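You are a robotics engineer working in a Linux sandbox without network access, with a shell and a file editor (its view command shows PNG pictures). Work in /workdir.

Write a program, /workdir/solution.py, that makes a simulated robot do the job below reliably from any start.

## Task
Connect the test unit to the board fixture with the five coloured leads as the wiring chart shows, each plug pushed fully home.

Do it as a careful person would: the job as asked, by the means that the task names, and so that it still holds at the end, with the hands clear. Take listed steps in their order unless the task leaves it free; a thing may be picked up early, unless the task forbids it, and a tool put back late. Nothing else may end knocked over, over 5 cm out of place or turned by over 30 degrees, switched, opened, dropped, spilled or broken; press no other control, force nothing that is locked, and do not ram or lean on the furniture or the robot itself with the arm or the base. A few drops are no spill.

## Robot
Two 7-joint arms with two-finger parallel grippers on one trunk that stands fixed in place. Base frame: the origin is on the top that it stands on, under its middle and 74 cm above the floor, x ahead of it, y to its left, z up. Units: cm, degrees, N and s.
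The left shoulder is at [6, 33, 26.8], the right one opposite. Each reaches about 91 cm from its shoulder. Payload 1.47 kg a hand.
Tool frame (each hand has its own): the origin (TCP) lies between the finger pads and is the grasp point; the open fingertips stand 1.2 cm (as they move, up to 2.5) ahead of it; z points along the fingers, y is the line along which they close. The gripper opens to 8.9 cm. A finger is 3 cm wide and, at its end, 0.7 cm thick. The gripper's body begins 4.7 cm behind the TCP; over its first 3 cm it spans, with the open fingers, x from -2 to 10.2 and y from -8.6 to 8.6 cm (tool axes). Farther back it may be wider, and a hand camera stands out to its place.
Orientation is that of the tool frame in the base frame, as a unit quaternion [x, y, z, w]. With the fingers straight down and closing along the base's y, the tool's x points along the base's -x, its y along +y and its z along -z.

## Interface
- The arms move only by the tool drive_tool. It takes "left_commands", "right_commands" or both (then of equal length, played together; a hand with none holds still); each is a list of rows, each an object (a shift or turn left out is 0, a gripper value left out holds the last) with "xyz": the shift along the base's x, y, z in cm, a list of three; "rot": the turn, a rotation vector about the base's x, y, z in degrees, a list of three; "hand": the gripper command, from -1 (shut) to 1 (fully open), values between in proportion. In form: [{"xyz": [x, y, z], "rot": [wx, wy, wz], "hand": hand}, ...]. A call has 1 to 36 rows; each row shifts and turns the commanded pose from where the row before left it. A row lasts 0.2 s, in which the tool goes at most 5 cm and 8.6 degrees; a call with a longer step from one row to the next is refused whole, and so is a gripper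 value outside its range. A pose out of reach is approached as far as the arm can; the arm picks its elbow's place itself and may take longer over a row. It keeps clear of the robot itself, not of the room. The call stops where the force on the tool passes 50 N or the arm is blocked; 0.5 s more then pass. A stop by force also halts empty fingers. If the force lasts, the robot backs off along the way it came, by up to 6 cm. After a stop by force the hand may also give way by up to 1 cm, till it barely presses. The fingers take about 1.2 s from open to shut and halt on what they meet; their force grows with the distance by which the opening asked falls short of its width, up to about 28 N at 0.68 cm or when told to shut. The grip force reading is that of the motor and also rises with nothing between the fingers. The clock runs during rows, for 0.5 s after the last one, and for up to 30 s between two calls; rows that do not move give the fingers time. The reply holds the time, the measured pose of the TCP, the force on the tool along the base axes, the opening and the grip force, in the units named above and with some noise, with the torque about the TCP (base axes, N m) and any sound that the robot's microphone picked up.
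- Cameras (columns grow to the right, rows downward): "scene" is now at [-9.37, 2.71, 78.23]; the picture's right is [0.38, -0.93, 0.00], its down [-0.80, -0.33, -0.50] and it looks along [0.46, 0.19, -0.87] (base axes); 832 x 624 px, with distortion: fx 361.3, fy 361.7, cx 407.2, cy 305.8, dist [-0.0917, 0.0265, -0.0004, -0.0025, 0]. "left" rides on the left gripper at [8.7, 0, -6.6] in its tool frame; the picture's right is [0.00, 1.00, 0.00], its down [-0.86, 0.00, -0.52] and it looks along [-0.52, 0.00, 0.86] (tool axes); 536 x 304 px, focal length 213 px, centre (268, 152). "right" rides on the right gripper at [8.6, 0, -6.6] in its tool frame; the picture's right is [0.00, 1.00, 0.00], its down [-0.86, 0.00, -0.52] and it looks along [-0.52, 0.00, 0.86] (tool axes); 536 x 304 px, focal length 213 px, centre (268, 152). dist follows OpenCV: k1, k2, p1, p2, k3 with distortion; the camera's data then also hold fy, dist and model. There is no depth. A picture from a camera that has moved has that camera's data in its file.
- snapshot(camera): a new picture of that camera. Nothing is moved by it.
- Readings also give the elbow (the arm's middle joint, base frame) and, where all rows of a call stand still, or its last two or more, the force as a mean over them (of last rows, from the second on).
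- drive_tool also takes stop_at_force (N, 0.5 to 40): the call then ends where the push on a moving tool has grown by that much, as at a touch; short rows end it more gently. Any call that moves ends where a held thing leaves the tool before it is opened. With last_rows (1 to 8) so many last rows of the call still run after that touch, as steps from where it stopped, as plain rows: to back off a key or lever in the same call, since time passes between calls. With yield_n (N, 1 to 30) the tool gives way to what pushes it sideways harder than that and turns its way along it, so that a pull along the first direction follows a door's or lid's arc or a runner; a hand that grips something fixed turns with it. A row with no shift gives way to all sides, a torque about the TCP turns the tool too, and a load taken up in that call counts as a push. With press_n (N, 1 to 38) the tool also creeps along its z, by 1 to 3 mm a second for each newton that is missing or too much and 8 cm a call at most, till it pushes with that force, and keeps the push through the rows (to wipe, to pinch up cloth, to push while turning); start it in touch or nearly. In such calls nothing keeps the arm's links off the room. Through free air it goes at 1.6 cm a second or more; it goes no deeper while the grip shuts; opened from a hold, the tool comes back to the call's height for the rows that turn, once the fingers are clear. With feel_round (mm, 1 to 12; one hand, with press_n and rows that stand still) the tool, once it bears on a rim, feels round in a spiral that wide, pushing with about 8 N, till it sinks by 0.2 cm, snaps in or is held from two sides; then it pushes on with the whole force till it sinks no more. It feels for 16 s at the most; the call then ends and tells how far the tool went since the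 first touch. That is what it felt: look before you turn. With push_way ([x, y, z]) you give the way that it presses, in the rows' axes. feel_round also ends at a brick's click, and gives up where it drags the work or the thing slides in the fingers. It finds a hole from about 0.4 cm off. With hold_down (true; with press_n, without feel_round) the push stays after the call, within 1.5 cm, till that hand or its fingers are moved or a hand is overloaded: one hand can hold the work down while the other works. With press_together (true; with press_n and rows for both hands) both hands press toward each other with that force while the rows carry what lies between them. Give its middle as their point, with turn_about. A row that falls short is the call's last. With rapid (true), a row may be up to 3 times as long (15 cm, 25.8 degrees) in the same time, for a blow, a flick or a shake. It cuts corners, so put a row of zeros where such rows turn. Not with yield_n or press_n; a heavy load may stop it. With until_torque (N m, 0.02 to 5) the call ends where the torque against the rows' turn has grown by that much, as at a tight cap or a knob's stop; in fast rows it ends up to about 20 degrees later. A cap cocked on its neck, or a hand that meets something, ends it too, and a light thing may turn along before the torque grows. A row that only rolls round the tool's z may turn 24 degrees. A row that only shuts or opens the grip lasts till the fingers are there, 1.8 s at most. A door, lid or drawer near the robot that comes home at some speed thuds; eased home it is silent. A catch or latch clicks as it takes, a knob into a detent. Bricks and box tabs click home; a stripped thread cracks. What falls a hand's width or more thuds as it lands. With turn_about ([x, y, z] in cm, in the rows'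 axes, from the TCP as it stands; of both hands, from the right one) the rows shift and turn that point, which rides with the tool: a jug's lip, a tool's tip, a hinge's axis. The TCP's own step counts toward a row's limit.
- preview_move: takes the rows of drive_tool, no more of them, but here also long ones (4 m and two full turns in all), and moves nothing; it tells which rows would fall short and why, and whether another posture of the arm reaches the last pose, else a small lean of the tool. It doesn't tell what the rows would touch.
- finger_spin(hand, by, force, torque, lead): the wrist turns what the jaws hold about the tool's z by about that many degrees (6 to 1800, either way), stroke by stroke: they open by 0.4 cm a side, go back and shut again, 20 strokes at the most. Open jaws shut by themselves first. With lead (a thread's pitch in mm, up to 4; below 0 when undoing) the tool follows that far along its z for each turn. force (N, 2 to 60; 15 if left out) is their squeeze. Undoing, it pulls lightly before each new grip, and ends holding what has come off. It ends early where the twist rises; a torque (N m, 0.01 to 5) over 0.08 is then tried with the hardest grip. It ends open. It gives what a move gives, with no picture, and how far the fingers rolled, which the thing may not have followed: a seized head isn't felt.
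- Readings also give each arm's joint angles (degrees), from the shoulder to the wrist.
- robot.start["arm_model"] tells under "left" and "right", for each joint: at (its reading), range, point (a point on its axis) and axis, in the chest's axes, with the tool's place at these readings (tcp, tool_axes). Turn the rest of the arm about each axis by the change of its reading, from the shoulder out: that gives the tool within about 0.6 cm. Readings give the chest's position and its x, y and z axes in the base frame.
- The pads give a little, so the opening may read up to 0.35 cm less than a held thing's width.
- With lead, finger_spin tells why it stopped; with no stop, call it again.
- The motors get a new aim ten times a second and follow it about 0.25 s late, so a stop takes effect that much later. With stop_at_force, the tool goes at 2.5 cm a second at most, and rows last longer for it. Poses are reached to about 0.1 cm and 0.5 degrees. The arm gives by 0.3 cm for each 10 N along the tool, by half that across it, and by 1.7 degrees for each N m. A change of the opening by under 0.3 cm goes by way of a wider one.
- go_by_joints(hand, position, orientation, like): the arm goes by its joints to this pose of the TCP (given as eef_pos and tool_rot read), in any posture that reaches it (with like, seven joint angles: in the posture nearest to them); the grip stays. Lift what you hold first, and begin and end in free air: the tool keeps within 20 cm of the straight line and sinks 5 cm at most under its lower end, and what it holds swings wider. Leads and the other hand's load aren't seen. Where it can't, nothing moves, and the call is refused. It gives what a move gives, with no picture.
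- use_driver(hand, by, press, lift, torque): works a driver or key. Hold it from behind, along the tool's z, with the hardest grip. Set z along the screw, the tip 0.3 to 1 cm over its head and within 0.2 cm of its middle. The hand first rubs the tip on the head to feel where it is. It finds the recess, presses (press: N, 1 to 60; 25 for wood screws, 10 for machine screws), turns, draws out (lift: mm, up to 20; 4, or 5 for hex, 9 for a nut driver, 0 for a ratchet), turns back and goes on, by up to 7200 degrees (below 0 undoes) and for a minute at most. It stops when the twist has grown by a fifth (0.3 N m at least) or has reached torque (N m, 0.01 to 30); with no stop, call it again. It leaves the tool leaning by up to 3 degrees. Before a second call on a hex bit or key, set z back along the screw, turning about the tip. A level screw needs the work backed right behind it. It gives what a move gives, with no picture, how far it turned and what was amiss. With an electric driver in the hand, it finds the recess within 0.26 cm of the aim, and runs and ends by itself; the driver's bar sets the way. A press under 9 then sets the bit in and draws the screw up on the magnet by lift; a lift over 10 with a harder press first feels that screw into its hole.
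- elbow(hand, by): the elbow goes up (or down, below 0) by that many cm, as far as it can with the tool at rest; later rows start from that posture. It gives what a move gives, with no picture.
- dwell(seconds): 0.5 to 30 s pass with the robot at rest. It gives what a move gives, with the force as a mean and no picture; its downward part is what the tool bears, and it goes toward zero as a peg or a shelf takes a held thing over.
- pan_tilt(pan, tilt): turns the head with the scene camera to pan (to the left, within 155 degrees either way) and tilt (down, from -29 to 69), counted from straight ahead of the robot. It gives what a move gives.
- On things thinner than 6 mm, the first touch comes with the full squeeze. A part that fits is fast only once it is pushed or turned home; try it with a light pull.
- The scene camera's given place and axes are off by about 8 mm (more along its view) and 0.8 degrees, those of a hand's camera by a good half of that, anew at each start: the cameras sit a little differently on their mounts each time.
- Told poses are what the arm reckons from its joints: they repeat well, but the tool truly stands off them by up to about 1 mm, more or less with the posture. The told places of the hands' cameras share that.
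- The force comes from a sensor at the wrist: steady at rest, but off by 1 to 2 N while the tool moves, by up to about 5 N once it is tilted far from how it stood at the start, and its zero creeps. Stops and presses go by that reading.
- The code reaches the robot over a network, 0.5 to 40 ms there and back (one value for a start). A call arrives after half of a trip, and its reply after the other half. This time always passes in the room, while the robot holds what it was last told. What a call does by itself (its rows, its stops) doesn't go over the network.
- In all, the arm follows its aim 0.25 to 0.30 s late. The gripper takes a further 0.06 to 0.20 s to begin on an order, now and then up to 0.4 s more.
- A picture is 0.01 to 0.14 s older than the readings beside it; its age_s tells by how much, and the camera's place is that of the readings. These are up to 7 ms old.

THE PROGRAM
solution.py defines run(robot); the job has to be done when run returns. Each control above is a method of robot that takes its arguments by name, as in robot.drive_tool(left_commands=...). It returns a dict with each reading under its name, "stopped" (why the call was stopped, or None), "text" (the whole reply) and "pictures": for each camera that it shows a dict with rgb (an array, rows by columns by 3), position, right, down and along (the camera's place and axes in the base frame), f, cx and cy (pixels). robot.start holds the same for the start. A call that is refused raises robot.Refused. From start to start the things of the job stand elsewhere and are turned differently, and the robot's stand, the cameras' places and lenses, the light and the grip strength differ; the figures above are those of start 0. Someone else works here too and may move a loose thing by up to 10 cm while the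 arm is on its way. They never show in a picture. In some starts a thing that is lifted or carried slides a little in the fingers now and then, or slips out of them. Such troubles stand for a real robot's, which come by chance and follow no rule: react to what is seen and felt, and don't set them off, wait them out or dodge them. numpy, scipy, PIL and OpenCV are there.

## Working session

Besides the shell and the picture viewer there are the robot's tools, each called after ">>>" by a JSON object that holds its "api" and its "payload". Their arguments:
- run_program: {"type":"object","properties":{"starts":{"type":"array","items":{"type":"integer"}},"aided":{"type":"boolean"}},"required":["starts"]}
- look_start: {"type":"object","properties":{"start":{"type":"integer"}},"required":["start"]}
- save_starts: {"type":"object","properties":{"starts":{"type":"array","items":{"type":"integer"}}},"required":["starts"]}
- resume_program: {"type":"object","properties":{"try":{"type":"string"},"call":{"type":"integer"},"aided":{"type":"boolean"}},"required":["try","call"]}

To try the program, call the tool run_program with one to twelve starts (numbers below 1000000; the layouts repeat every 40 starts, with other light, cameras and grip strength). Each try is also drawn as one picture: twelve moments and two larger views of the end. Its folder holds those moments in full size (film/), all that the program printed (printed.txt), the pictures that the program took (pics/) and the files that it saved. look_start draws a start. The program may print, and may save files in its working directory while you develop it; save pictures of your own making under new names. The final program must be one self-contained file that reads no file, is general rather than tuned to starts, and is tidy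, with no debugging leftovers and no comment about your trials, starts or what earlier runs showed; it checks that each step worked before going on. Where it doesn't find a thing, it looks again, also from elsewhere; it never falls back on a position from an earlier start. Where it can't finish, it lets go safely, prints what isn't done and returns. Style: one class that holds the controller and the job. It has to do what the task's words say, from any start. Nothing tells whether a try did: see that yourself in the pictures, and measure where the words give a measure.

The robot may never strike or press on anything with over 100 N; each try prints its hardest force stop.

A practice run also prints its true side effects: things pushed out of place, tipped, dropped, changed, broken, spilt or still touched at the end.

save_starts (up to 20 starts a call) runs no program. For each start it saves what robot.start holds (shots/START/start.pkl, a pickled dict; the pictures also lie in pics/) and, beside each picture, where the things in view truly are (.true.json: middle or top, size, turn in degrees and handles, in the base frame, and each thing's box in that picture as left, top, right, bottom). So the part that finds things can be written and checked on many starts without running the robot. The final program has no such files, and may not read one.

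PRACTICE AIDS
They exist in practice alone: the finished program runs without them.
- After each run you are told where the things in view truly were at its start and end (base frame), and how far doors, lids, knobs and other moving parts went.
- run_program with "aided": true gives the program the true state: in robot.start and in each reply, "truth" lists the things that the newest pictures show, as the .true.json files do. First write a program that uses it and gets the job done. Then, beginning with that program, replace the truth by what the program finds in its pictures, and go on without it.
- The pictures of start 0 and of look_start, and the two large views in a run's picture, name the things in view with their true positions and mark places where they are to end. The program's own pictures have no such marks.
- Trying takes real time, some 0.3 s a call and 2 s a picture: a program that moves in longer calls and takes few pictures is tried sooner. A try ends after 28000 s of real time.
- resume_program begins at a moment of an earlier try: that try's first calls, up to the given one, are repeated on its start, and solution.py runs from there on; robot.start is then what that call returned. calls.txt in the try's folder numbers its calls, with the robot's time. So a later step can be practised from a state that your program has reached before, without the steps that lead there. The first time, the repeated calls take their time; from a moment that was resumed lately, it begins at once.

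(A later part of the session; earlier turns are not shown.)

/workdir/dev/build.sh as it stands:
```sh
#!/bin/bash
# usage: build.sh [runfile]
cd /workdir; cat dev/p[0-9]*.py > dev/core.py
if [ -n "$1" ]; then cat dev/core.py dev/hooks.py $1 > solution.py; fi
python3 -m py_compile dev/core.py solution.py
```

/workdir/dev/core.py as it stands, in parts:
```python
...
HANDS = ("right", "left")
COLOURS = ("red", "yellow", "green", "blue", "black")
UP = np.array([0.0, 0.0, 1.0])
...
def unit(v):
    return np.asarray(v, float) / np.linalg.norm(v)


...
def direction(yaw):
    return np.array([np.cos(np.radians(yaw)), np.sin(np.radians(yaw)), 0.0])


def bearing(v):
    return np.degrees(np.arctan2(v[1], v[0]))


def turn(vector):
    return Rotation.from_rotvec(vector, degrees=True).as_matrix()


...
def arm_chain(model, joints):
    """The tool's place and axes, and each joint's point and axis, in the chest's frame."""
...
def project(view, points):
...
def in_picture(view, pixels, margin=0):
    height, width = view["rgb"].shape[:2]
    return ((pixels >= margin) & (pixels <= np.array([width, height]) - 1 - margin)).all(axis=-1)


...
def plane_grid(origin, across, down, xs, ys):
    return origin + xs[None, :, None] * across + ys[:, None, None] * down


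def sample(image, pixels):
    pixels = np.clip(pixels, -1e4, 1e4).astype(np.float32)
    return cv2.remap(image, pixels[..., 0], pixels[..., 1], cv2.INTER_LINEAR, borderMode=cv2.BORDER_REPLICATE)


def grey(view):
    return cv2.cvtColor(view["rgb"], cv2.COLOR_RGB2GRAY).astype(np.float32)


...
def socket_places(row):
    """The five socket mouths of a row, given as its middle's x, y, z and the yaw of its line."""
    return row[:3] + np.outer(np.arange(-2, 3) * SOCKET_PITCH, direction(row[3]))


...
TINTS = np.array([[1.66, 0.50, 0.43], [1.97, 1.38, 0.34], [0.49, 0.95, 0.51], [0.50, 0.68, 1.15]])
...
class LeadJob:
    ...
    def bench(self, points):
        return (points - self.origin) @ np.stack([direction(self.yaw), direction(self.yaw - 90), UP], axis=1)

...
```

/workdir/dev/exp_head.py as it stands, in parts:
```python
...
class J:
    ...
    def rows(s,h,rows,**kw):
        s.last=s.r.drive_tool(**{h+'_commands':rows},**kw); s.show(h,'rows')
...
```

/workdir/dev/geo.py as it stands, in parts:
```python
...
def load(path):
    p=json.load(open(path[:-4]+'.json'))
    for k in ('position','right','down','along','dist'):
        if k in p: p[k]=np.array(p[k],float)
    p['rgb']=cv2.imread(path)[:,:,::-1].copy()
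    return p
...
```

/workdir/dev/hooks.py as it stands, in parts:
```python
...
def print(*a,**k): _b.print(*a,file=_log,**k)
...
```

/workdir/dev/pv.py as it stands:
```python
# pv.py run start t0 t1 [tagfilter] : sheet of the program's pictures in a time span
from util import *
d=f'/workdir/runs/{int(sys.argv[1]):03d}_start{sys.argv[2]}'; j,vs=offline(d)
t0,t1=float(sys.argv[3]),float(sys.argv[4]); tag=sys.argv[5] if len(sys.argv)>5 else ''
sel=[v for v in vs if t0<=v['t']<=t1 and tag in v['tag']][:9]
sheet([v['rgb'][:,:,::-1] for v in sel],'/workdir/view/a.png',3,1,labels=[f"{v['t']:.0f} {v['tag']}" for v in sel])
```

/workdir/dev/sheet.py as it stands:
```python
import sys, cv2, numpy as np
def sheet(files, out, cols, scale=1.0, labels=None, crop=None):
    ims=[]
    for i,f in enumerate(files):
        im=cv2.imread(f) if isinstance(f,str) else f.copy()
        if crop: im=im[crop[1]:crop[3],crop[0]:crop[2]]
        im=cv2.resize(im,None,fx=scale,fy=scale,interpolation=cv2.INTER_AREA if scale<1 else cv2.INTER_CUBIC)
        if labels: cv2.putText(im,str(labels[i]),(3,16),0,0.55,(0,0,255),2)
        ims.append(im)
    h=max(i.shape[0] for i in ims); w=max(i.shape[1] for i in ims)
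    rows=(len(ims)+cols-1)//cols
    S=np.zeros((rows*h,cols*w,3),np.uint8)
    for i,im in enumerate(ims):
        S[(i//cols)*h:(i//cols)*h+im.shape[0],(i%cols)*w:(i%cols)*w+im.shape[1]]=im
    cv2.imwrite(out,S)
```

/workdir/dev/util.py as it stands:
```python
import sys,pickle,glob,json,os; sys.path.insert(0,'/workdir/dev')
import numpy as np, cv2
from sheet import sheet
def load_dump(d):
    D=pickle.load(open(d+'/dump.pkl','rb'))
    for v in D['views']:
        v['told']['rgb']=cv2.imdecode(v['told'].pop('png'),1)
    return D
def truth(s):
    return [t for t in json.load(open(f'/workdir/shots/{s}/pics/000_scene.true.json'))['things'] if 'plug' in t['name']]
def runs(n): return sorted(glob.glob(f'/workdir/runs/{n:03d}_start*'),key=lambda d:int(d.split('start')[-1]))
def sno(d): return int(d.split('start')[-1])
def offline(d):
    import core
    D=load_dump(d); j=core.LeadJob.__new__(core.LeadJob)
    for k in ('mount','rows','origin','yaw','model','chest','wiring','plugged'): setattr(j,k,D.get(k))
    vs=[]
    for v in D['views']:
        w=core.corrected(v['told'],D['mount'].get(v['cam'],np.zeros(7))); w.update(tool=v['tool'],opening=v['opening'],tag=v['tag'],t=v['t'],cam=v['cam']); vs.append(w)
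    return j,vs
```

```bash
cd /workdir; grep -h -c NOT-ARRIVED runs/012_*/log.txt; grep -h NOT-ARRIVED runs/012_start{0,4,5,7,12}/log.txt | cut -c1-220 | head -20; cd dev; python3 pv.py 12 5 50 200 take_stock; python3 - <<'E'
from util import *
j,vs=offline('/workdir/runs/012_start5')
print([(round(v['t']),v['tag'],v['cam'][0]) for v in vs[:30]])
E
```

```text
3
0
7
1
8
3
  [41.5] l ->[33.51  6.47 28.8 ] h-6 e[-2.84 -0.68 -1.2 ] F[-0.7, 1.2, 0.7] o8.89 q[  5  61 -16  26 -31 121 -67] NOT-ARRIVED  
  [78.7] r ->[-4.66  1.79 14.89] h-0 e[ 0.06  0.   -2.11] F[-0.2, 0.1, -0.2] o2.16 q[ 85  40 -28  77  16  68 102] NOT-ARRIVED  
  [204.9] l ->[12.64 12.45  3.82] h-82 e[ 0.76  1.22 -4.98] F[-0.6, 0.8, -0.9] o1.37 q[  -4   17    8  130   -4   33 -120] NOT-ARRIVED stopped in row 3 (left hand): the held thing left the tool; the commanded pose is now
  [41.0] l ->[35.24  7.41 29.56] h-2 e[-0.95 -0.12 -0.44] F[-0.8, 0.7, -0.5] o8.88 q[ 12  62 -41  26  -9 124 -68] NOT-ARRIVED  
  [94.9] l ->[-10.9    6.69   2.52] h-66 e[-0.08  0.04  0.02] F[-0.1, 0.0, 1.0] o2.15 q[ 36  -6  17 165   5  21 -62] NOT-ARRIVED stopped in row 10 (left hand): the force on the tool changed by as much as was asked; the  
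  [111.6] r ->[-23.23  27.55  25.59] h-0 e[ 4.84 -7.97  1.59] F[-0.1, 0.1, -0.3] o8.88 q[ 43 -33  -4 142  -2  71  86] NOT-ARRIVED  
  [112.4] r ->[-23.25  27.4   25.59] h-0 e[ 4.72 -7.88  1.59] F[0.3, 0.0, -0.4] o8.88 q[ 43 -33  -3 142  -2  71  86] NOT-ARRIVED  
  [113.2] l ->[-26.72  21.37   4.1 ] h-66 e[ 1.00e-02 -8.00e-02 -1.29e+01] F[-0.1, -0.1, 0.1] o2.15 q[ 48  21  21 126 -13  35 -33] NOT-ARRIVED  
  [114.9] l ->[-24.77  21.21   4.92] h-63 e[-30.39 -34.33 -19.08] F[0.2, -0.1, 0.2] o8.88 q[ 55  18  12 128  -6  35 -37] NOT-ARRIVED  
  [131.8] r ->[-20.96   6.6    2.52] h58 e[0.1  0.04 0.02] F[0.1, 0.1, 0.6] o2.12 q[ 62   7  10 149  -3  24  61] NOT-ARRIVED stopped in row 10 (right hand): the force on the tool changed by as much as was asked; the 
  [292.5] r ->[-10.39   8.53   2.51] h-6 e[0.   0.06 0.01] F[0.2, 0.1, 0.0] o2.2 q[ 42  21  22 130 -15  32 126] NOT-ARRIVED stopped in row 10 (right hand): the force on the tool changed by as much as was asked; the 
  [419.4] l ->[-9.01  1.18 16.44] h-0 e[-0.11 -0.03 -0.56] F[-0.2, -0.1, 0.7] o2.2 q[ 35 -53  16 168  14  60  -7] NOT-ARRIVED stopped in row 3 (left hand): the arm was blocked (upper arm on something outside); the co 
  [94.0] l ->[23.78  3.91  3.33] h112 e[ 0.34 -0.17  0.33] F[0.5, -0.9, 0.5] o2.16 q[ 10  20 -12 126  -4  52  69] NOT-ARRIVED stopped in row 10 (left hand): the force on the tool changed by as much as was asked; the  
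  [95.6] l ->[23.93  4.15  3.7 ] h112 e[ 0.27 -0.06  0.37] F[0.72, -0.27, 2.43] o0.0 q[ 10  20 -12 125  -4  52  69] NOT-ARRIVED stopped in row 2 (left hand): the held thing left the tool; the commanded pose is now the  
  [197.1] l ->[ 2.43 11.28  2.92] h-71 e[ 0.01  0.03 -0.05] F[0.0, -0.2, 0.7] o2.16 q[ 21   3   7 153  -1  24 -86] NOT-ARRIVED stopped in row 10 (left hand): the force on the tool changed by as much as was asked; the  
[(5, 'find_boxes', 'r'), (13, 'calibrate', 'r'), (16, 'calibrate', 'r'), (18, 'calibrate', 'r'), (21, 'calibrate', 'r'), (23, 'calibrate', 'r'), (25, 'calibrate', 'l'), (27, 'calibrate', 'l'), (30, 'calibrate', 'l'), (33, 'calibrate', 'l'), (35, 'calibrate', 'l'), (40, 'run', 'l'), (42, 'run', 'l'), (44, 'run', 'l'), (48, 'take_stock', 'r'), (48, 'take_stock', 'l'), (58, 'hover', 'l'), (66, 'pick_up', 'l'), (81, 'take_stock', 'r'), (81, 'take_stock', 'l'), (91, 'hover', 'l'), (108, 'pull_free', 'l'), (118, 'take_stock', 'r'), (118, 'take_stock', 'l'), (127, 'hover', 'r'), (141, 'pull_free', 'r'), (149, 'take_stock', 'r'), (149, 'take_stock', 'l'), (156, 'hover', 'r'), (164, 'pick_up', 'r')]
```

```bash
cd /workdir; ls runs/012_start5 runs/012_start5/film; grep -n -B6 -A4 'upper arm' runs/012_start5/log.txt | cut -c1-200; grep -o 'upper arm.*' -r runs/*/log.txt | cut -c1-120; python3 -c "
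from PIL import Image
im=Image.open('runs/012_start5/film.png'); print(im.size)"
```

```text
runs/012_start5:
calls.txt
dump.pkl
film
film.png
log.txt
pics
printed.txt
solution.py

runs/012_start5/film:
00_0s.png
01_23s.png
02_60s.png
03_88s.png
04_118s.png
05_167s.png
06_208s.png
07_294s.png
08_368s.png
09_454s.png
10_636s.png
11_697s.png
188-  [404.7] l ->[-10.7    8.05   8.78] h61 e[-0.07 -0.09 -0.02] F[0.2, -0.2, 0.4] o1.32 q[ 16 -14  38 153   8  46  63]   
189-  [407.8] l ->[-8.77  5.2   8.74] h-0 e[-0.09 -0.04 -0.06] F[-0.2, -0.3, 0.3] o1.32 q[ 30 -24  20 165  13  39  -7]   
190-  [409.2] l ->[-8.77  4.63  6.15] h-0 e[-0.08 -0.07 -0.01] F[-0.1, -0.4, 0.4] o1.32 q[ 30 -20  21 168  14  32  -7]   
191-push blue 0 short 0.1 [-0.06  0.1   0.12] 1.27 ['the left tool went since the first touch: [-0.89, 0.96, 0.05', 'heard: snap', 'stopped in row 5 (left hand): it sank and bears again, or is']
192-  [415.2] l ->[-8.73  2.15  6.28] h-0 e[ 0.01 -0.01  0.  ] F[0.15, -0.42, 0.49] o2.2 q[ 35 -30  21 176  18  29  -8]   
193-  [418.0] r ->[-21.04  18.59  23.9 ] h0 e[ 0.04 -0.1  -0.1 ] F[-0.3, -0.1, -0.3] o8.88 q[ 52 -27   2 141   1  66  98]   
194:  [419.4] l ->[-9.01  1.18 16.44] h-0 e[-0.11 -0.03 -0.56] F[-0.2, -0.1, 0.7] o2.2 q[ 35 -53  16 168  14  60  -7] NOT-ARRIVED stopped in row 3 (left hand): the arm was blocked (upper arm on someth
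195-  [421.8] l ->[21.09 18.41 24.05] h0 e[-0.    0.13  0.05] F[-0.3, -0.2, 0.7] o8.88 q[ 14   5  -4 108   0  66 -35]   
196-STOCK 2 [('green', -20, 19, 0.86, (0, 0, 0)), ('red', 22, 20, 0.89, (0, 0, 0)), ('blue', 23, 17, 0.87, (0, 0, 0)), ('black', -3, 17, 0.79, (0, 0, 0)), ('yellow', -19, 25, 0.89, (0, 0, 0)), ('red',
197-  [426.0] l ->[36.03 15.91 28.07] h0 e[-0.04  0.08  0.07] F[0.2, -0.1, 0.4] o8.88 q[  4  21 -10  81   4  78 -51]   
198-HANDLE green 0 [-19.9  18.8] right (0, 0, 0) 426.0
runs/012_start5/log.txt:upper arm on something outside); the co 
(1280, 1000)
```

View /workdir/runs/012_start5/film.png

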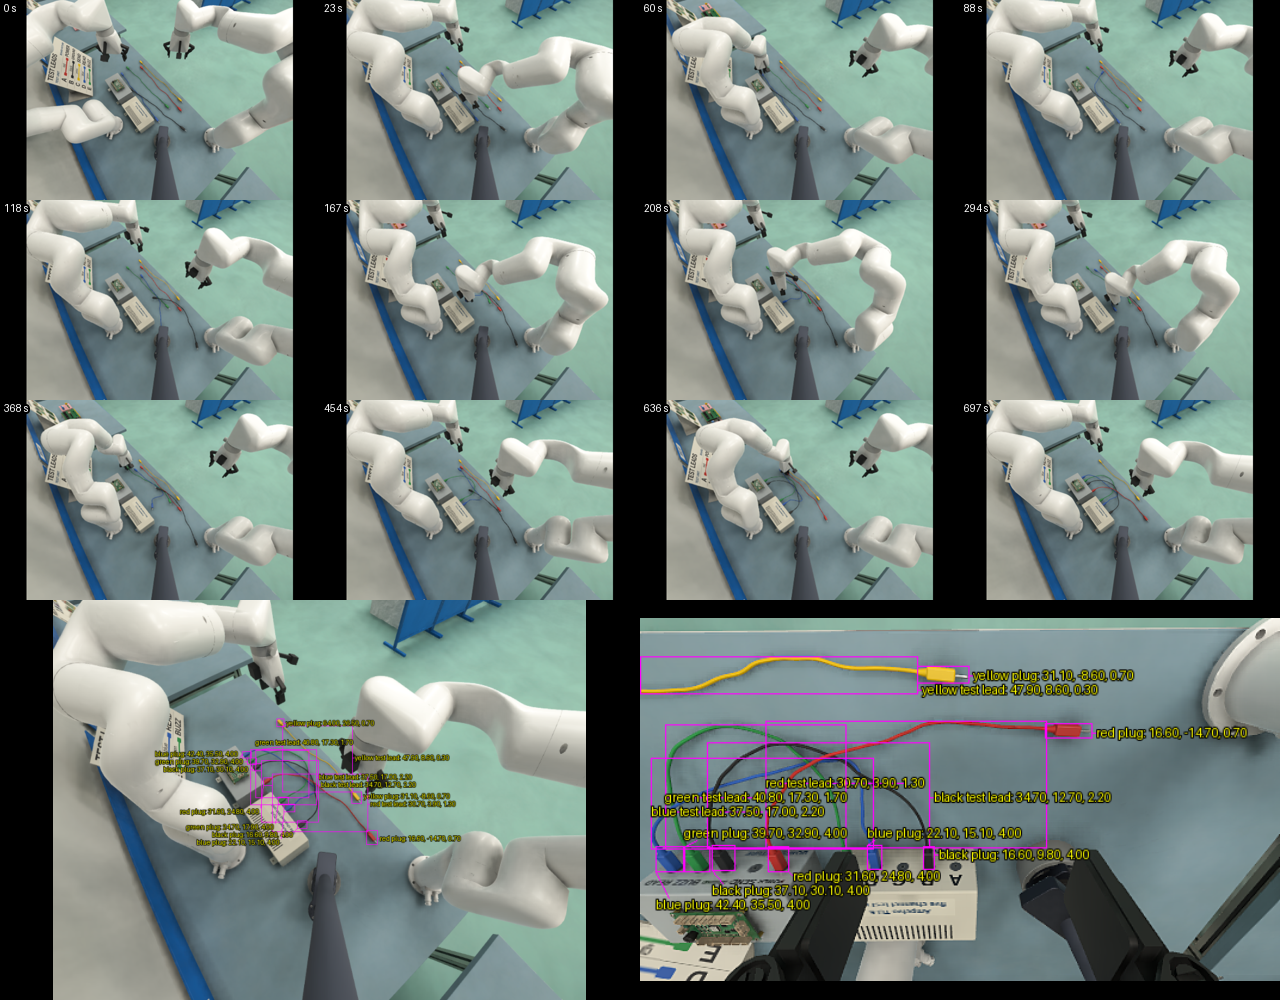

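```bash
cd /workdir/dev; python3 - <<'E'
from util import *
from core import *
ims=[]
for d in runs(12)[:4]:
    j,vs=offline(d); r=[v for v in vs if v['tag']=='run'][:3]
    ims+=[v['rgb'][:,:,::-1] for v in r]
sheet(ims,'/workdir/view/a.png',3,1.15)
j,vs=offline(runs(12)[3])
for q in ([35,-53,16,168,14,60,-7],[35,-30,21,176,18,29,-8],[30,-24,20,165,13,39,-7],[-48.0, -30.6, 28.3, 123.3, 14.0, 84.5, 155.4]):
    print(j.bench(arm_chain(j.model['left'],np.array(q,float))[2][3]+j.chest).round(1))
print(j.model['left']['range'], j.bench(j.model['left']['point'][0]+j.chest))
for d in runs(12)+runs(8):
    j,vs=offline(d)
    f=f'/workdir/shots/{sno(d)}/pics/'
    for c in ('scene','left','right'):
        t=[t for t in json.load(open(f+f'000_{c}.true.json'))['things'] if 'chart' in t['name']]
        if t: print(sno(d),j.bench(np.array(t[0]['centre'])).round(1),{k:v for k,v in t[0].items() if k not in('name','centre','box')},round(j.yaw)); break
E
```

```text
[-12.3 -42.5  48.5]
[-11.  -32.6  54.6]
[-11.  -29.3  55.6]
[-18.2 -19.6  54.4]
[[-175.  175.]
 [-116.  118.]
 [-175.  175.]
 [  -3.  181.]
 [-175.  175.]
 [ -95.  178.]
 [-175.  175.]] [ -7.38713584 -22.6507588   26.79      ]
2 [ 46.4 -27.   13.3] {'size': [42.0, 19.3, 26.5], 'yaw': 34.0, 'tilt': 0, 'foot_top_z': [0.0, 26.5]} 45
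4 [ 45.8 -18.3  13.3] {'size': [42.0, 19.3, 26.5], 'yaw': 31.0, 'tilt': 0, 'foot_top_z': [0.0, 26.5]} 45
7 [ 43.7 -23.3  13.3] {'size': [42.0, 19.3, 26.5], 'yaw': 27.0, 'tilt': 0, 'foot_top_z': [0.0, 26.5]} 45
12 [ 44.6 -26.   13.3] {'size': [42.0, 19.3, 26.5], 'yaw': 36.0, 'tilt': 0, 'foot_top_z': [0.0, 26.5]} 45
1 [ 46.4 -23.8  13.3] {'size': [42.0, 19.3, 26.5], 'yaw': 32.0, 'tilt': 0, 'foot_top_z': [0.0, 26.5]} 45
2 [ 46.4 -27.   13.3] {'size': [42.0, 19.3, 26.5], 'yaw': 34.0, 'tilt': 0, 'foot_top_z': [0.0, 26.5]} 45
3 [ 46.2 -22.5  13.3] {'size': [42.0, 19.3, 26.5], 'yaw': 35.0, 'tilt': 0, 'foot_top_z': [0.0, 26.5]} 45
4 [ 45.8 -18.3  13.3] {'size': [42.0, 19.3, 26.5], 'yaw': 31.0, 'tilt': 0, 'foot_top_z': [0.0, 26.5]} 45
6 [ 42.2 -21.3  13.3] {'size': [42.0, 19.3, 26.5], 'yaw': 31.0, 'tilt': 0, 'foot_top_z': [0.0, 26.5]} 45
7 [ 43.7 -23.4  13.3] {'size': [42.0, 19.3, 26.5], 'yaw': 27.0, 'tilt': 0, 'foot_top_z': [0.0, 26.5]} 45
8 [ 44.6 -24.1  13.3] {'size': [42.0, 19.3, 26.5], 'yaw': 37.0, 'tilt': 0, 'foot_top_z': [0.0, 26.5]} 45
9 [ 34.7 -21.6  13.3] {'size': [42.0, 19.3, 26.5], 'yaw': 33.0, 'tilt': 0, 'foot_top_z': [0.0, 26.5]} 45
11 [ 32.  -25.4  13.3] {'size': [42.0, 19.3, 26.5], 'yaw': 18.0, 'tilt': 0, 'foot_top_z': [0.0, 26.5]} 45
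12 [ 44.7 -26.   13.3] {'size': [42.0, 19.3, 26.5], 'yaw': 36.0, 'tilt': 0, 'foot_top_z': [0.0, 26.5]} 45
13 [ 46.4 -22.8  13.3] {'size': [42.0, 19.3, 26.5], 'yaw': 34.0, 'tilt': 0, 'foot_top_z': [0.0, 26.5]} 45
14 [ 33.5 -27.4  13.3] {'size': [42.0, 19.3, 26.5], 'yaw': 24.0, 'tilt': 0, 'foot_top_z': [0.0, 26.5]} 45
```

View /workdir/view/a.png

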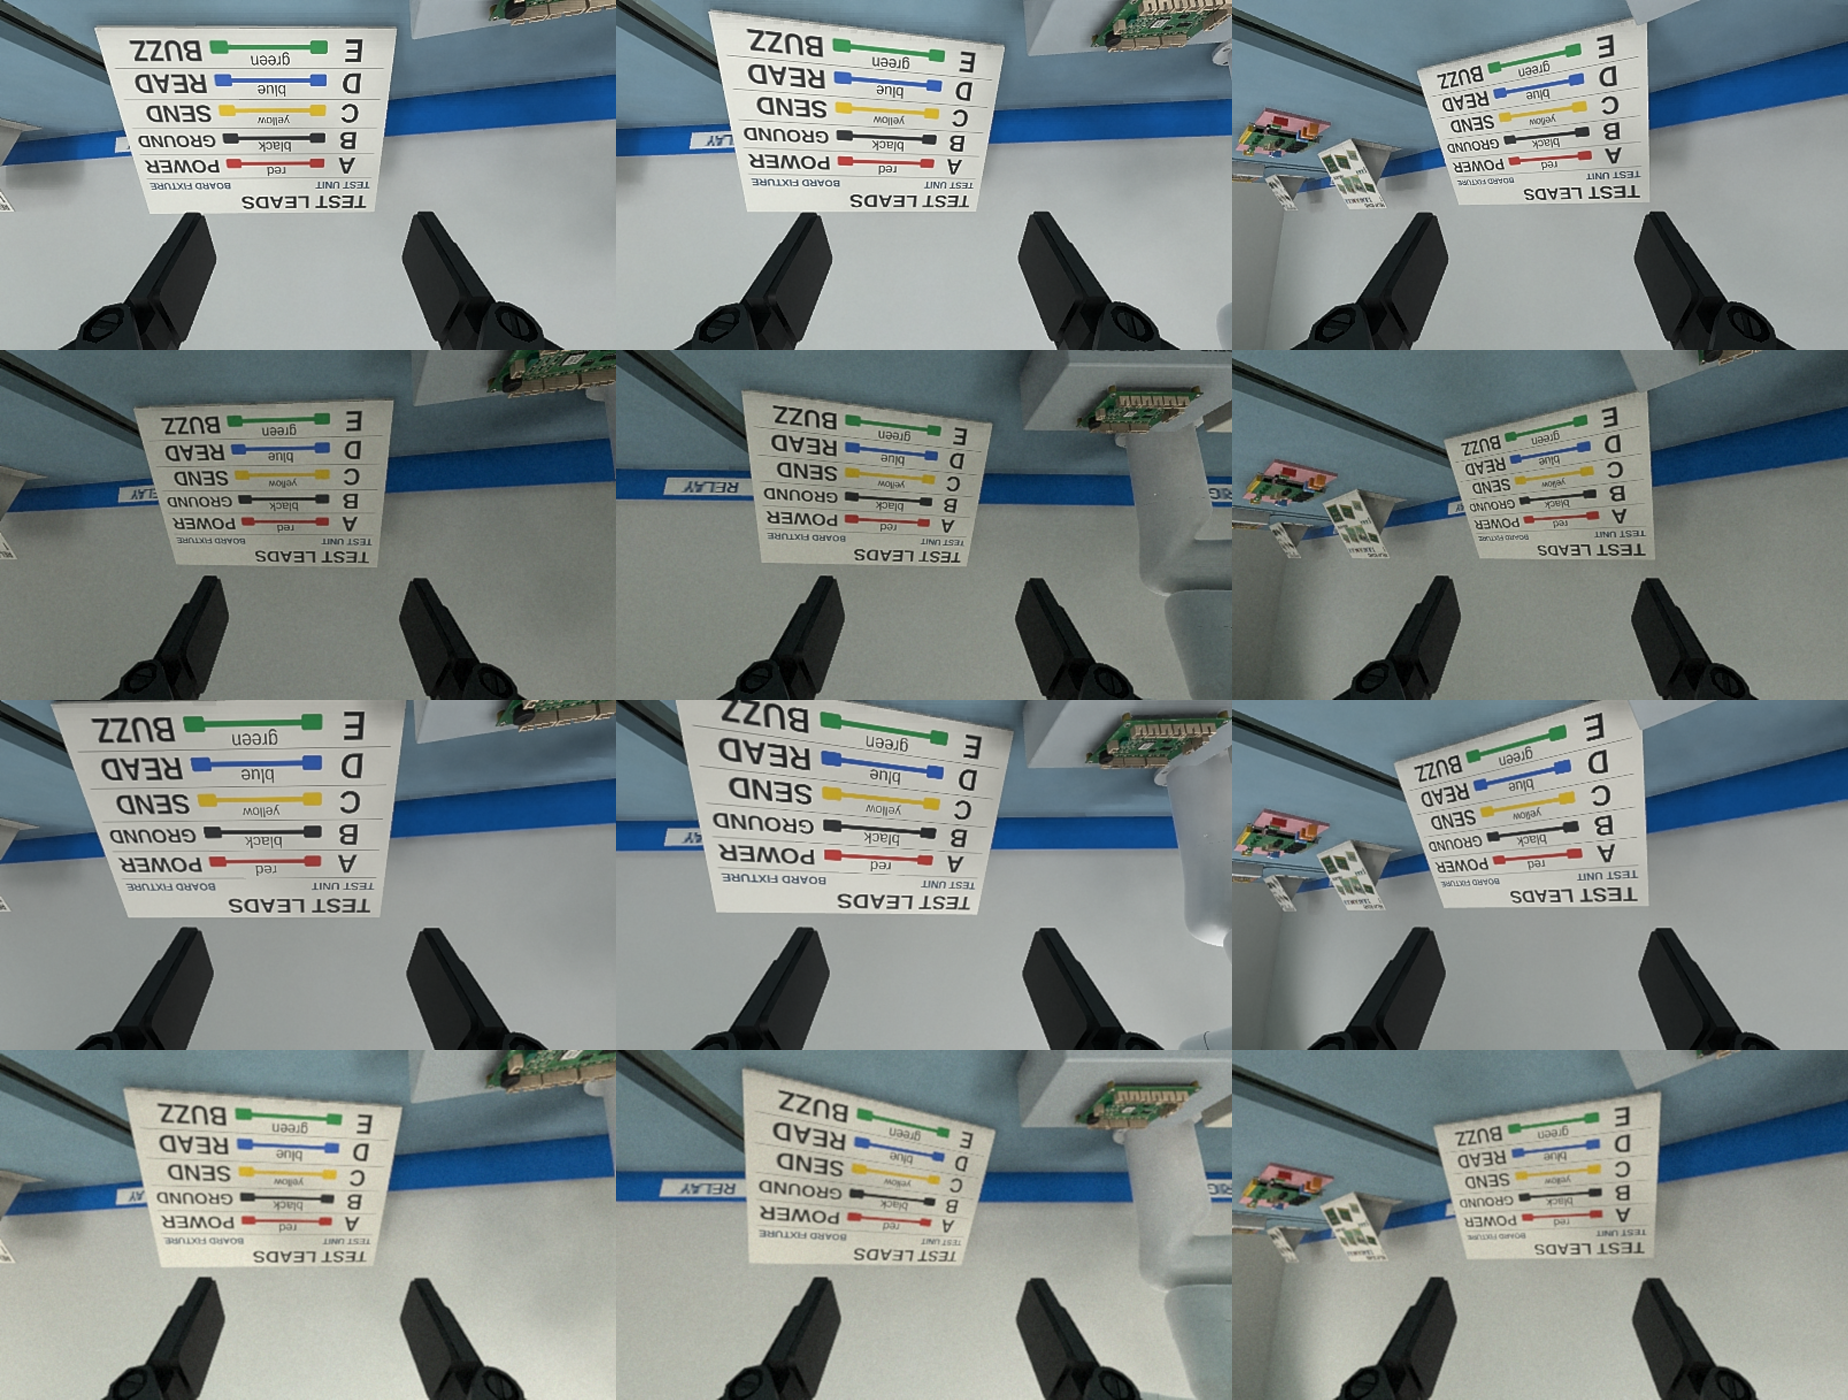

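```bash
cd /workdir/dev; cat > p3_chart.py <<'E'


# ---------------------------------------------------------------- the chart and the labels

# The chart's inks as multiples of its paper's red, green and blue, in the order of COLOURS.
INKS = np.array([[0.88, 0.25, 0.22], [0.98, 0.80, 0.20], [0.22, 0.62, 0.33], [0.18, 0.35, 0.80], [0.25, 0.25, 0.25]])
CHART_LEAN = 20.0


def rays_through(view, pixels):
    """The lines of sight through pixels of a hand camera's picture."""
    return np.c_[(pixels - view["centre"]) / view["focal"], np.ones(len(pixels))] @ view["axes"].T


def chart_bars(view):
    """For each colour, the slim bars of that ink in a picture, each as the lines of sight to its two ends."""
    rgb = cv2.GaussianBlur(view["rgb"].astype(np.float32), (0, 0), 0.6)
    paper = cv2.blur(cv2.morphologyEx(rgb, cv2.MORPH_CLOSE, np.ones((21, 21))), (5, 5))
    soak = 1 - rgb / (paper + 1)
    share = soak @ ((1 - INKS) / np.linalg.norm(1 - INKS, axis=1, keepdims=True)).T
    bars = []
    for index in range(len(COLOURS)):
        labels, _ = ndimage.label((share.argmax(axis=2) == index) & (share.max(axis=2) > 0.4), np.ones((3, 3)))
        bars.append([])
        for number, box in enumerate(ndimage.find_objects(labels), 1):
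            pixels = np.argwhere(labels[box] == number)[:, ::-1] + [box[1].start, box[0].start]
            if len(pixels) < 80:
                continue
            middle = pixels.mean(axis=0)
            _, spread, ways = np.linalg.svd(pixels - middle, full_matrices=False)
            along = (pixels - middle) @ ways[0]
            if spread[0] > 4 * spread[1] and 35 < np.ptp(along) < 220:
                tips = np.array([pixels[along < along.min() + 5].mean(axis=0), pixels[along > along.max() - 5].mean(axis=0)])
                bars[-1].append(rays_through(view, tips[np.argsort(-tips[:, 0])]))
    return bars


def chart_sheet(view):
    """Find the chart by its five bars, one above the other.

    Returns a point on its plane (drawn to an arbitrary distance), its axes scaled to one row's height,
    and each bar's two ends in those axes; or None.
    """
    best = (0.15, None)
    for rays in itertools.islice(itertools.product(*chart_bars(view)), 3000):
        rays = np.array(rays)
        if rays[..., 2].max() > -0.02:
            continue
        level = rays / -rays[..., 2:]
        across = unit(((level[:, 1] - level[:, 0]) / np.linalg.norm(level[:, 0], axis=1, keepdims=True) ** 2).sum(axis=0))
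        upward = turn(-CHART_LEAN * across) @ UP
        normal = np.cross(upward, across)
        ends = (rays / (rays @ normal)[..., None]) @ np.array([across, upward]).T
        heights = np.sort(ends[..., 1].mean(axis=1))
        pitch = (heights[-1] - heights[0]) / 4 + 1e-9
        ends /= pitch
        misfit = max(np.std(ends[:, 0, 0]), np.std(np.diff(heights)) / pitch, np.std(ends[:, 1, 1] - ends[:, 0, 1]),
                     np.std(ends[:, 1, 0]) / 3)
        if misfit < best[0]:
            best = (misfit, (view["at"] + normal, across * pitch, upward * pitch, ends))
    return best[1]


def writing(view, origin, across, upward, xs, ys):
    """The writing on a patch of a plane, cropped and brought to a standard size; None if it is out of the picture."""
    pixels = project(view, plane_grid(origin, across, upward, np.linspace(*xs, 160), np.linspace(*ys, 60)[::-1]))
    if not in_picture(view, pixels).all():
        return None
    patch = sample(grey(view), pixels)
    ink = np.clip(1 - patch / np.percentile(patch, 80, axis=0).clip(np.median(patch)), 0, 1)
    marks, count = ndimage.label(ink > 0.5 * np.percentile(ink, 99), np.ones((3, 3)))
    middle = np.isin(marks, marks[22:38]) & (marks > 0)
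    if not middle.any():
        return None
    crop = ink[ndimage.find_objects(middle.astype(int))[0]]
    crop = cv2.GaussianBlur(cv2.resize(crop, (72, 24), interpolation=cv2.INTER_AREA), (0, 0), 1.5)
    return unit(crop - crop.mean())


def chart_entries(view):
    """What the chart says at both ends of each colour's bar, or None if it can't all be seen."""
    sheet = chart_sheet(view)
    if sheet is None:
        return None
    *plane, ends = sheet
    letters = [writing(view, *plane, (x - 1.5, x - 0.25), (y - 0.4, y + 0.55)) for x, y in ends[:, 0]]
    words = [writing(view, *plane, (x + 0.2, left + 7.0), (y - 0.4, y + 0.55)) for (left, _), (x, y) in ends]
    return None if any(entry is None for entry in letters + words) else (letters, words)


def socket_labels(view, row):
    """What is written over each socket of a row, or None if it can't all be seen."""
    labels = [writing(view, place, direction(row[3]), UP, (-1.87, 1.87), (1.15, 3.7)) for place in socket_places(row)]
    return None if any(label is None for label in labels) else labels


def pair_up(likeness):
    """The best socket for each colour, and by how much that pairing beats the next best."""
    totals = sorted(((likeness[range(5), order].sum(), order) for order in itertools.permutations(range(5))), reverse=True)
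    return totals[0][1], totals[0][0] - totals[1][0]
E
./build.sh; cat > t14.py <<'E'
from util import *
from core import *
import core
ims=[]
patches=[]
_s=core.sample
def spy(im,px):
    o=_s(im,px)
    if o.shape==(60,160): patches.append(o)
    return o
core.sample=spy
for d in runs(int(sys.argv[1]))[:3]:
    j,vs=offline(d); r=[v for v in vs if v['tag']=='run'][:3]
    for v in r:
        sh=chart_sheet(v)
        print(sno(d),[len(b) for b in chart_bars(v)],None if sh is None else (round(bearing(sh[1])),(sh[3]-sh[3][0,0]).round(2).reshape(5,4).tolist()))
    patches.clear(); chart_entries(r[0])
    for h in (0,1):
        v=[v for v in vs if v['tag']=='calibrate' and v['cam']==HANDS[h]][1]
        socket_labels(v,j.rows[HANDS[h]][h])
    ims+=[np.repeat(p.astype(np.uint8)[...,None],3,2) for p in patches]
sheet(ims,'/workdir/view/a.png',10,1)
E
python3 t14.py 12
```

```text
0 [1, 1, 1, 5, 8] (28, [[0.0, 0.0, 3.43, -0.01], [-0.02, -1.93, 3.56, -1.92], [-0.07, -4.0, 3.71, -4.0], [-0.05, -2.94, 3.64, -2.96], [-0.03, -0.95, 3.51, -0.93]])
0 [1, 1, 1, 3, 5] (28, [[0.0, 0.0, 3.43, 0.01], [-0.07, -1.92, 3.5, -1.92], [-0.15, -4.0, 3.6, -3.99], [-0.11, -2.94, 3.56, -2.94], [-0.04, -0.93, 3.5, -0.95]])
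0 [1, 1, 1, 3, 6] None
2 [1, 1, 2, 3, 4] (34, [[0.0, 0.0, 3.46, -0.03], [-0.03, -1.96, 3.59, -1.95], [-0.03, -4.01, 3.75, -4.02], [-0.03, -2.96, 3.67, -2.96], [-0.03, -0.98, 3.54, -0.95]])
2 [1, 1, 2, 2, 5] None
2 [1, 1, 1, 3, 5] None
4 [1, 1, 1, 4, 4] (31, [[0.0, 0.0, 3.43, -0.0], [-0.03, -1.91, 3.57, -1.9], [-0.06, -4.0, 3.75, -4.0], [-0.04, -2.92, 3.66, -2.93], [-0.04, -0.93, 3.5, -0.93]])
4 [1, 1, 2, 2, 4] (31, [[0.0, 0.0, 3.4, 0.0], [-0.07, -1.91, 3.49, -1.91], [-0.17, -4.0, 3.58, -4.0], [-0.12, -2.93, 3.54, -2.94], [-0.04, -0.94, 3.45, -0.93]])
4 [2, 1, 1, 3, 7] (31, [[0.0, 0.0, 3.38, -0.01], [0.08, -1.93, 3.57, -1.92], [0.13, -4.02, 3.83, -3.99], [0.1, -2.94, 3.7, -2.95], [0.03, -0.95, 3.49, -0.95]])
```

View /workdir/view/a.png

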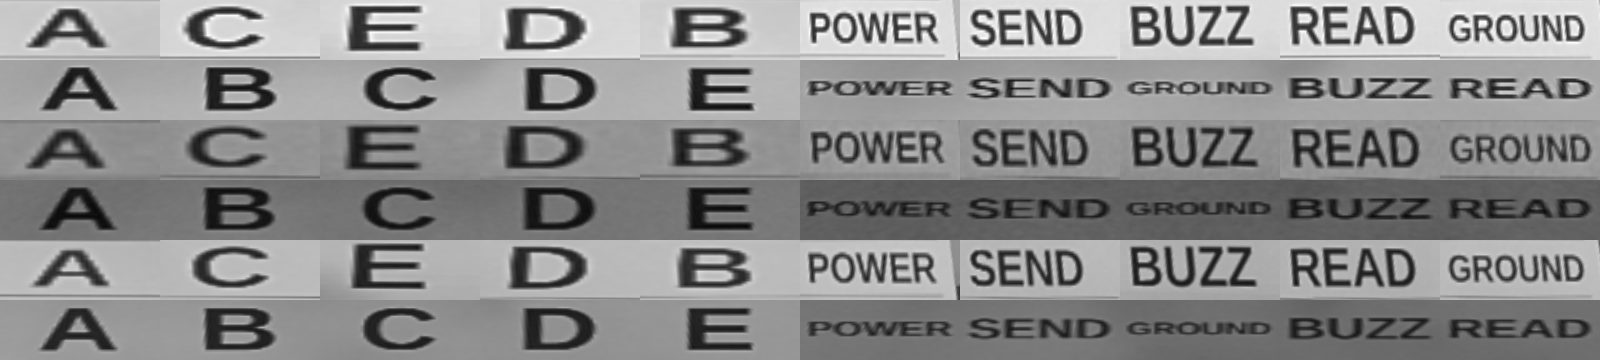

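```bash
cd /workdir/dev; cat > t15.py <<'E'
from util import *
from core import *
import core
V=[]
for d in runs(12):
    j,vs=offline(d); V+=[v for v in vs if v['tag']=='run'][:3]
for lean in (25,30,35,40):
    core.CHART_LEAN=lean
    r=[chart_sheet(v) for v in V]
    ok=[s[3] for s in r if s is not None]
    print(lean,''.join('-+'[s is not None] for s in r),np.mean([np.std(e[:,0,0]) for e in ok]).round(3),np.mean([np.std(np.diff(np.sort(e[:,:,1].mean(1)))) for e in ok]).round(3),np.mean([e[:,1,0]-e[:,0,0] for e in ok],0).round(2))
core.CHART_LEAN=35
ims=[]
for v in V:
    if chart_sheet(v) is None:
        rgb = cv2.GaussianBlur(v["rgb"].astype(np.float32), (0, 0), 0.6)
        paper = cv2.blur(cv2.morphologyEx(rgb, cv2.MORPH_CLOSE, np.ones((21, 21))), (5, 5))
        share = (1 - rgb / (paper + 1)) @ ((1 - INKS) / np.linalg.norm(1 - INKS, axis=1, keepdims=True)).T
        pal=np.array([[0,0,255],[0,255,255],[0,255,0],[255,80,0],[255,255,255]],np.uint8)
        ims.append((pal[share.argmax(2)]*(share.max(2)>.4)[...,None])[:200,100:400])
sheet(ims[:4],'/workdir/view/a.png',4,1.5)
E
python3 t15.py
```

```text
25 ++-+--++++++++++++ 0.024 0.022 [3.5  3.56 3.68 3.63 3.56]
30 ++-+--++++++++++++ 0.009 0.005 [3.54 3.54 3.58 3.57 3.57]
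35 ++++--++++++++++++ 0.026 0.022 [3.48 3.48 3.46 3.48 3.55]
40 ++++--++++++++++++ 0.046 0.043 [3.46 3.4  3.31 3.36 3.5 ]
```

View /workdir/view/a.png

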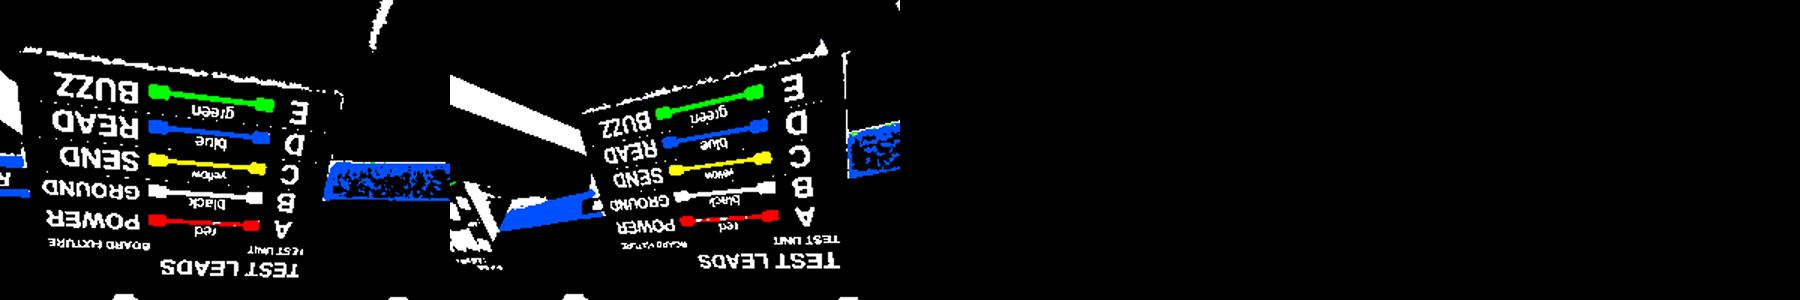

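```bash
cd /workdir/dev; python3 - <<'E'
s=open('p3_chart.py').read()
a=s.index("# The chart's inks"); b=s.index("def writing(")
new='''# The chart's inks as multiples of its paper's red, green and blue, in the order of COLOURS.
INKS = np.array([[0.88, 0.25, 0.22], [0.98, 0.80, 0.20], [0.22, 0.62, 0.33], [0.18, 0.35, 0.80], [0.25, 0.25, 0.25]])
# Its easel's lean, and the length of a lead's bar on it in rows' heights.
CHART_LEAN, BAR_LENGTH = 30.0, 3.55


def rays_through(view, pixels):
    """The lines of sight through pixels of a hand camera's picture."""
    return np.c_[(pixels - view["centre"]) / view["focal"], np.ones(len(pixels))] @ view["axes"].T


def tinted_bars(view):
    """For each colour but black, the slim bars of that ink in a picture, as the lines of sight to their ends."""
    rgb = cv2.GaussianBlur(view["rgb"].astype(np.float32), (0, 0), 0.6)
    paper = cv2.blur(cv2.morphologyEx(rgb, cv2.MORPH_CLOSE, np.ones((21, 21))), (5, 5))
    share = (1 - rgb / (paper + 1)) @ ((1 - INKS) / np.linalg.norm(1 - INKS, axis=1, keepdims=True)).T
    bars = [[] for _ in TINTS]
    for index, found in enumerate(bars):
        inked = (share[..., index] > 0.35) & (share[..., index] > share.max(axis=2) - 1e-6)
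        labels, _ = ndimage.label(ndimage.binary_dilation(ndimage.binary_opening(inked, np.ones((2, 2))), np.ones((3, 11))))
        for number, box in enumerate(ndimage.find_objects(labels), 1):
            pixels = np.argwhere((labels[box] == number) & inked[box])[:, ::-1] + [box[1].start, box[0].start]
            if len(pixels) < 80:
                continue
            _, spread, ways = np.linalg.svd(pixels - pixels.mean(axis=0), full_matrices=False)
            along = pixels @ ways[0]
            if spread[0] > 4 * spread[1] and 35 < np.ptp(along) < 220:
                tips = np.array([pixels[along < along.min() + 5].mean(axis=0), pixels[along > along.max() - 5].mean(axis=0)])
                found.append(rays_through(view, tips[np.argsort(-tips[:, 0])]))
    return bars


def chart_rows(view):
    """Find the chart by its bars, one above the other.

    Returns where each colour's bar begins and the sheet's axes, a row's height long, all drawn to
    an arbitrary distance from the camera; or None.
    """
    sheets = []
    for rays in map(np.array, itertools.islice(itertools.product(*tinted_bars(view)), 2000)):
        if rays[..., 2].max() > -0.02:
            continue
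        level = rays / -rays[..., 2:]
        across = unit(((level[:, 1] - level[:, 0]) / (level[:, 0] ** 2).sum(axis=1, keepdims=True)).sum(axis=0))
        upward = turn(-CHART_LEAN * across) @ UP
        ends = rays / (rays @ np.cross(upward, across))[..., None]
        pitch = np.linalg.norm(ends[:, 1] - ends[:, 0], axis=1).mean() / BAR_LENGTH
        drawn = (ends - ends[:, 0].mean(axis=0)) @ np.array([across, upward]).T / pitch
        heights = drawn[..., 1].mean(axis=1)
        slots = np.round(heights - heights.min()).astype(int)
        misfit = (drawn - [[[0, slot - slots.mean()], [BAR_LENGTH, slot - slots.mean()]] for slot in slots]).std()
        if len(set(slots)) == 4 and slots.max() < 5 and misfit < 0.15:
            sheets.append((misfit, view["at"] + ends[:, 0], across * pitch, upward * pitch, slots))
    if not sheets:
        return None
    _, starts, across, upward, slots = min(sheets, key=lambda sheet: sheet[0])
    line = np.polyfit(slots, starts, 1)
    spare = [line[0] * slot + line[1] for slot in range(slots.max() - 4, 5) if slot not in slots]
    strokes = project(view, np.array(spare)[:, None] + np.outer(np.linspace(0, BAR_LENGTH, 30), across))
    return [*starts, spare[np.percentile(sample(grey(view), strokes), 80, axis=1).argmin()]], across, upward


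'''
s=s[:a]+new+s[b:]
a=s.index("def chart_entries("); b=s.index("def socket_labels(")
s=s[:a]+'''def chart_entries(view):
    """What the chart says at the two ends of each colour's bar, or None if it can't all be seen."""
    sheet = chart_rows(view)
    if sheet is None:
        return None
    starts, across, upward = sheet
    entries = [[writing(view, start, across, upward, span, (-0.35, 0.65)) for start in starts]
               for span in ((-1.5, -0.3), (BAR_LENGTH + 0.25, BAR_LENGTH + 3.5))]
    return None if any(entry is None for column in entries for entry in column) else np.array(entries)


'''+s[b:]
s=s.replace("(-1.87, 1.87), (1.15, 3.7))","(-1.8, 1.95), (1.15, 3.7))").replace("else labels\n","else np.array(labels)\n").replace("return unit(crop - crop.mean())","return unit(crop - crop.mean()).ravel()")
open('p3_chart.py','w').write(s)
E
./build.sh; cat > t14.py <<'E'
from util import *
from core import *
import core
ims=[]
patches=[]
_s=core.sample
def spy(im,px):
    o=_s(im,px)
    if o.shape==(60,160): patches.append(o)
    return o
core.sample=spy
want=[(0,2,4,3,1),(0,1,3,4,2)]
for d in sum((runs(int(n)) for n in sys.argv[1:]),[]):
    j,vs=offline(d); r=[v for v in vs if v['tag'] in('run','read_chart')][:3]
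    patches.clear(); 
    lab=[socket_labels([v for v in vs if v['tag']=='calibrate' and v['cam']==HANDS[h]][1],j.rows[HANDS[h]][h]) for h in (0,1)]
    out=[]
    for k,v in enumerate(r):
        e=chart_entries(v)
        if k==0: ims+=[np.repeat(p.astype(np.uint8)[...,None],3,2) for p in patches]
        if e is None: out.append(None); continue
        for h in (0,1):
            M=e[h]@lab[h].T; o,m=pair_up(M); out.append(('' if o==want[h] else 'WRONG')+f"{M[range(5),o].min():.2f}/{m:.2f}")
    print(sno(d),out)
sheet(ims[:120],'/workdir/view/a.png',10,1)
E
python3 t14.py 12
```

```text
0 ['0.97/0.59', '0.86/0.81', '0.98/0.56', '0.88/0.86', '0.98/0.58', '0.84/0.83']
2 ['0.97/0.58', '0.89/0.86', '0.96/0.57', '0.85/0.82', '0.96/0.55', '0.84/0.82']
4 ['0.97/0.56', '0.80/0.82', None, '0.97/0.58', '0.79/0.80']
5 ['0.95/0.55', '0.74/0.90', '0.94/0.54', '0.72/0.95', '0.97/0.57', '0.78/0.98']
7 ['0.93/0.47', '0.82/0.79', '0.95/0.50', '0.88/0.80', '0.95/0.49', '0.77/0.83']
12 ['0.95/0.56', '0.91/0.84', '0.94/0.54', '0.94/0.87', '0.97/0.55', '0.90/0.87']
```

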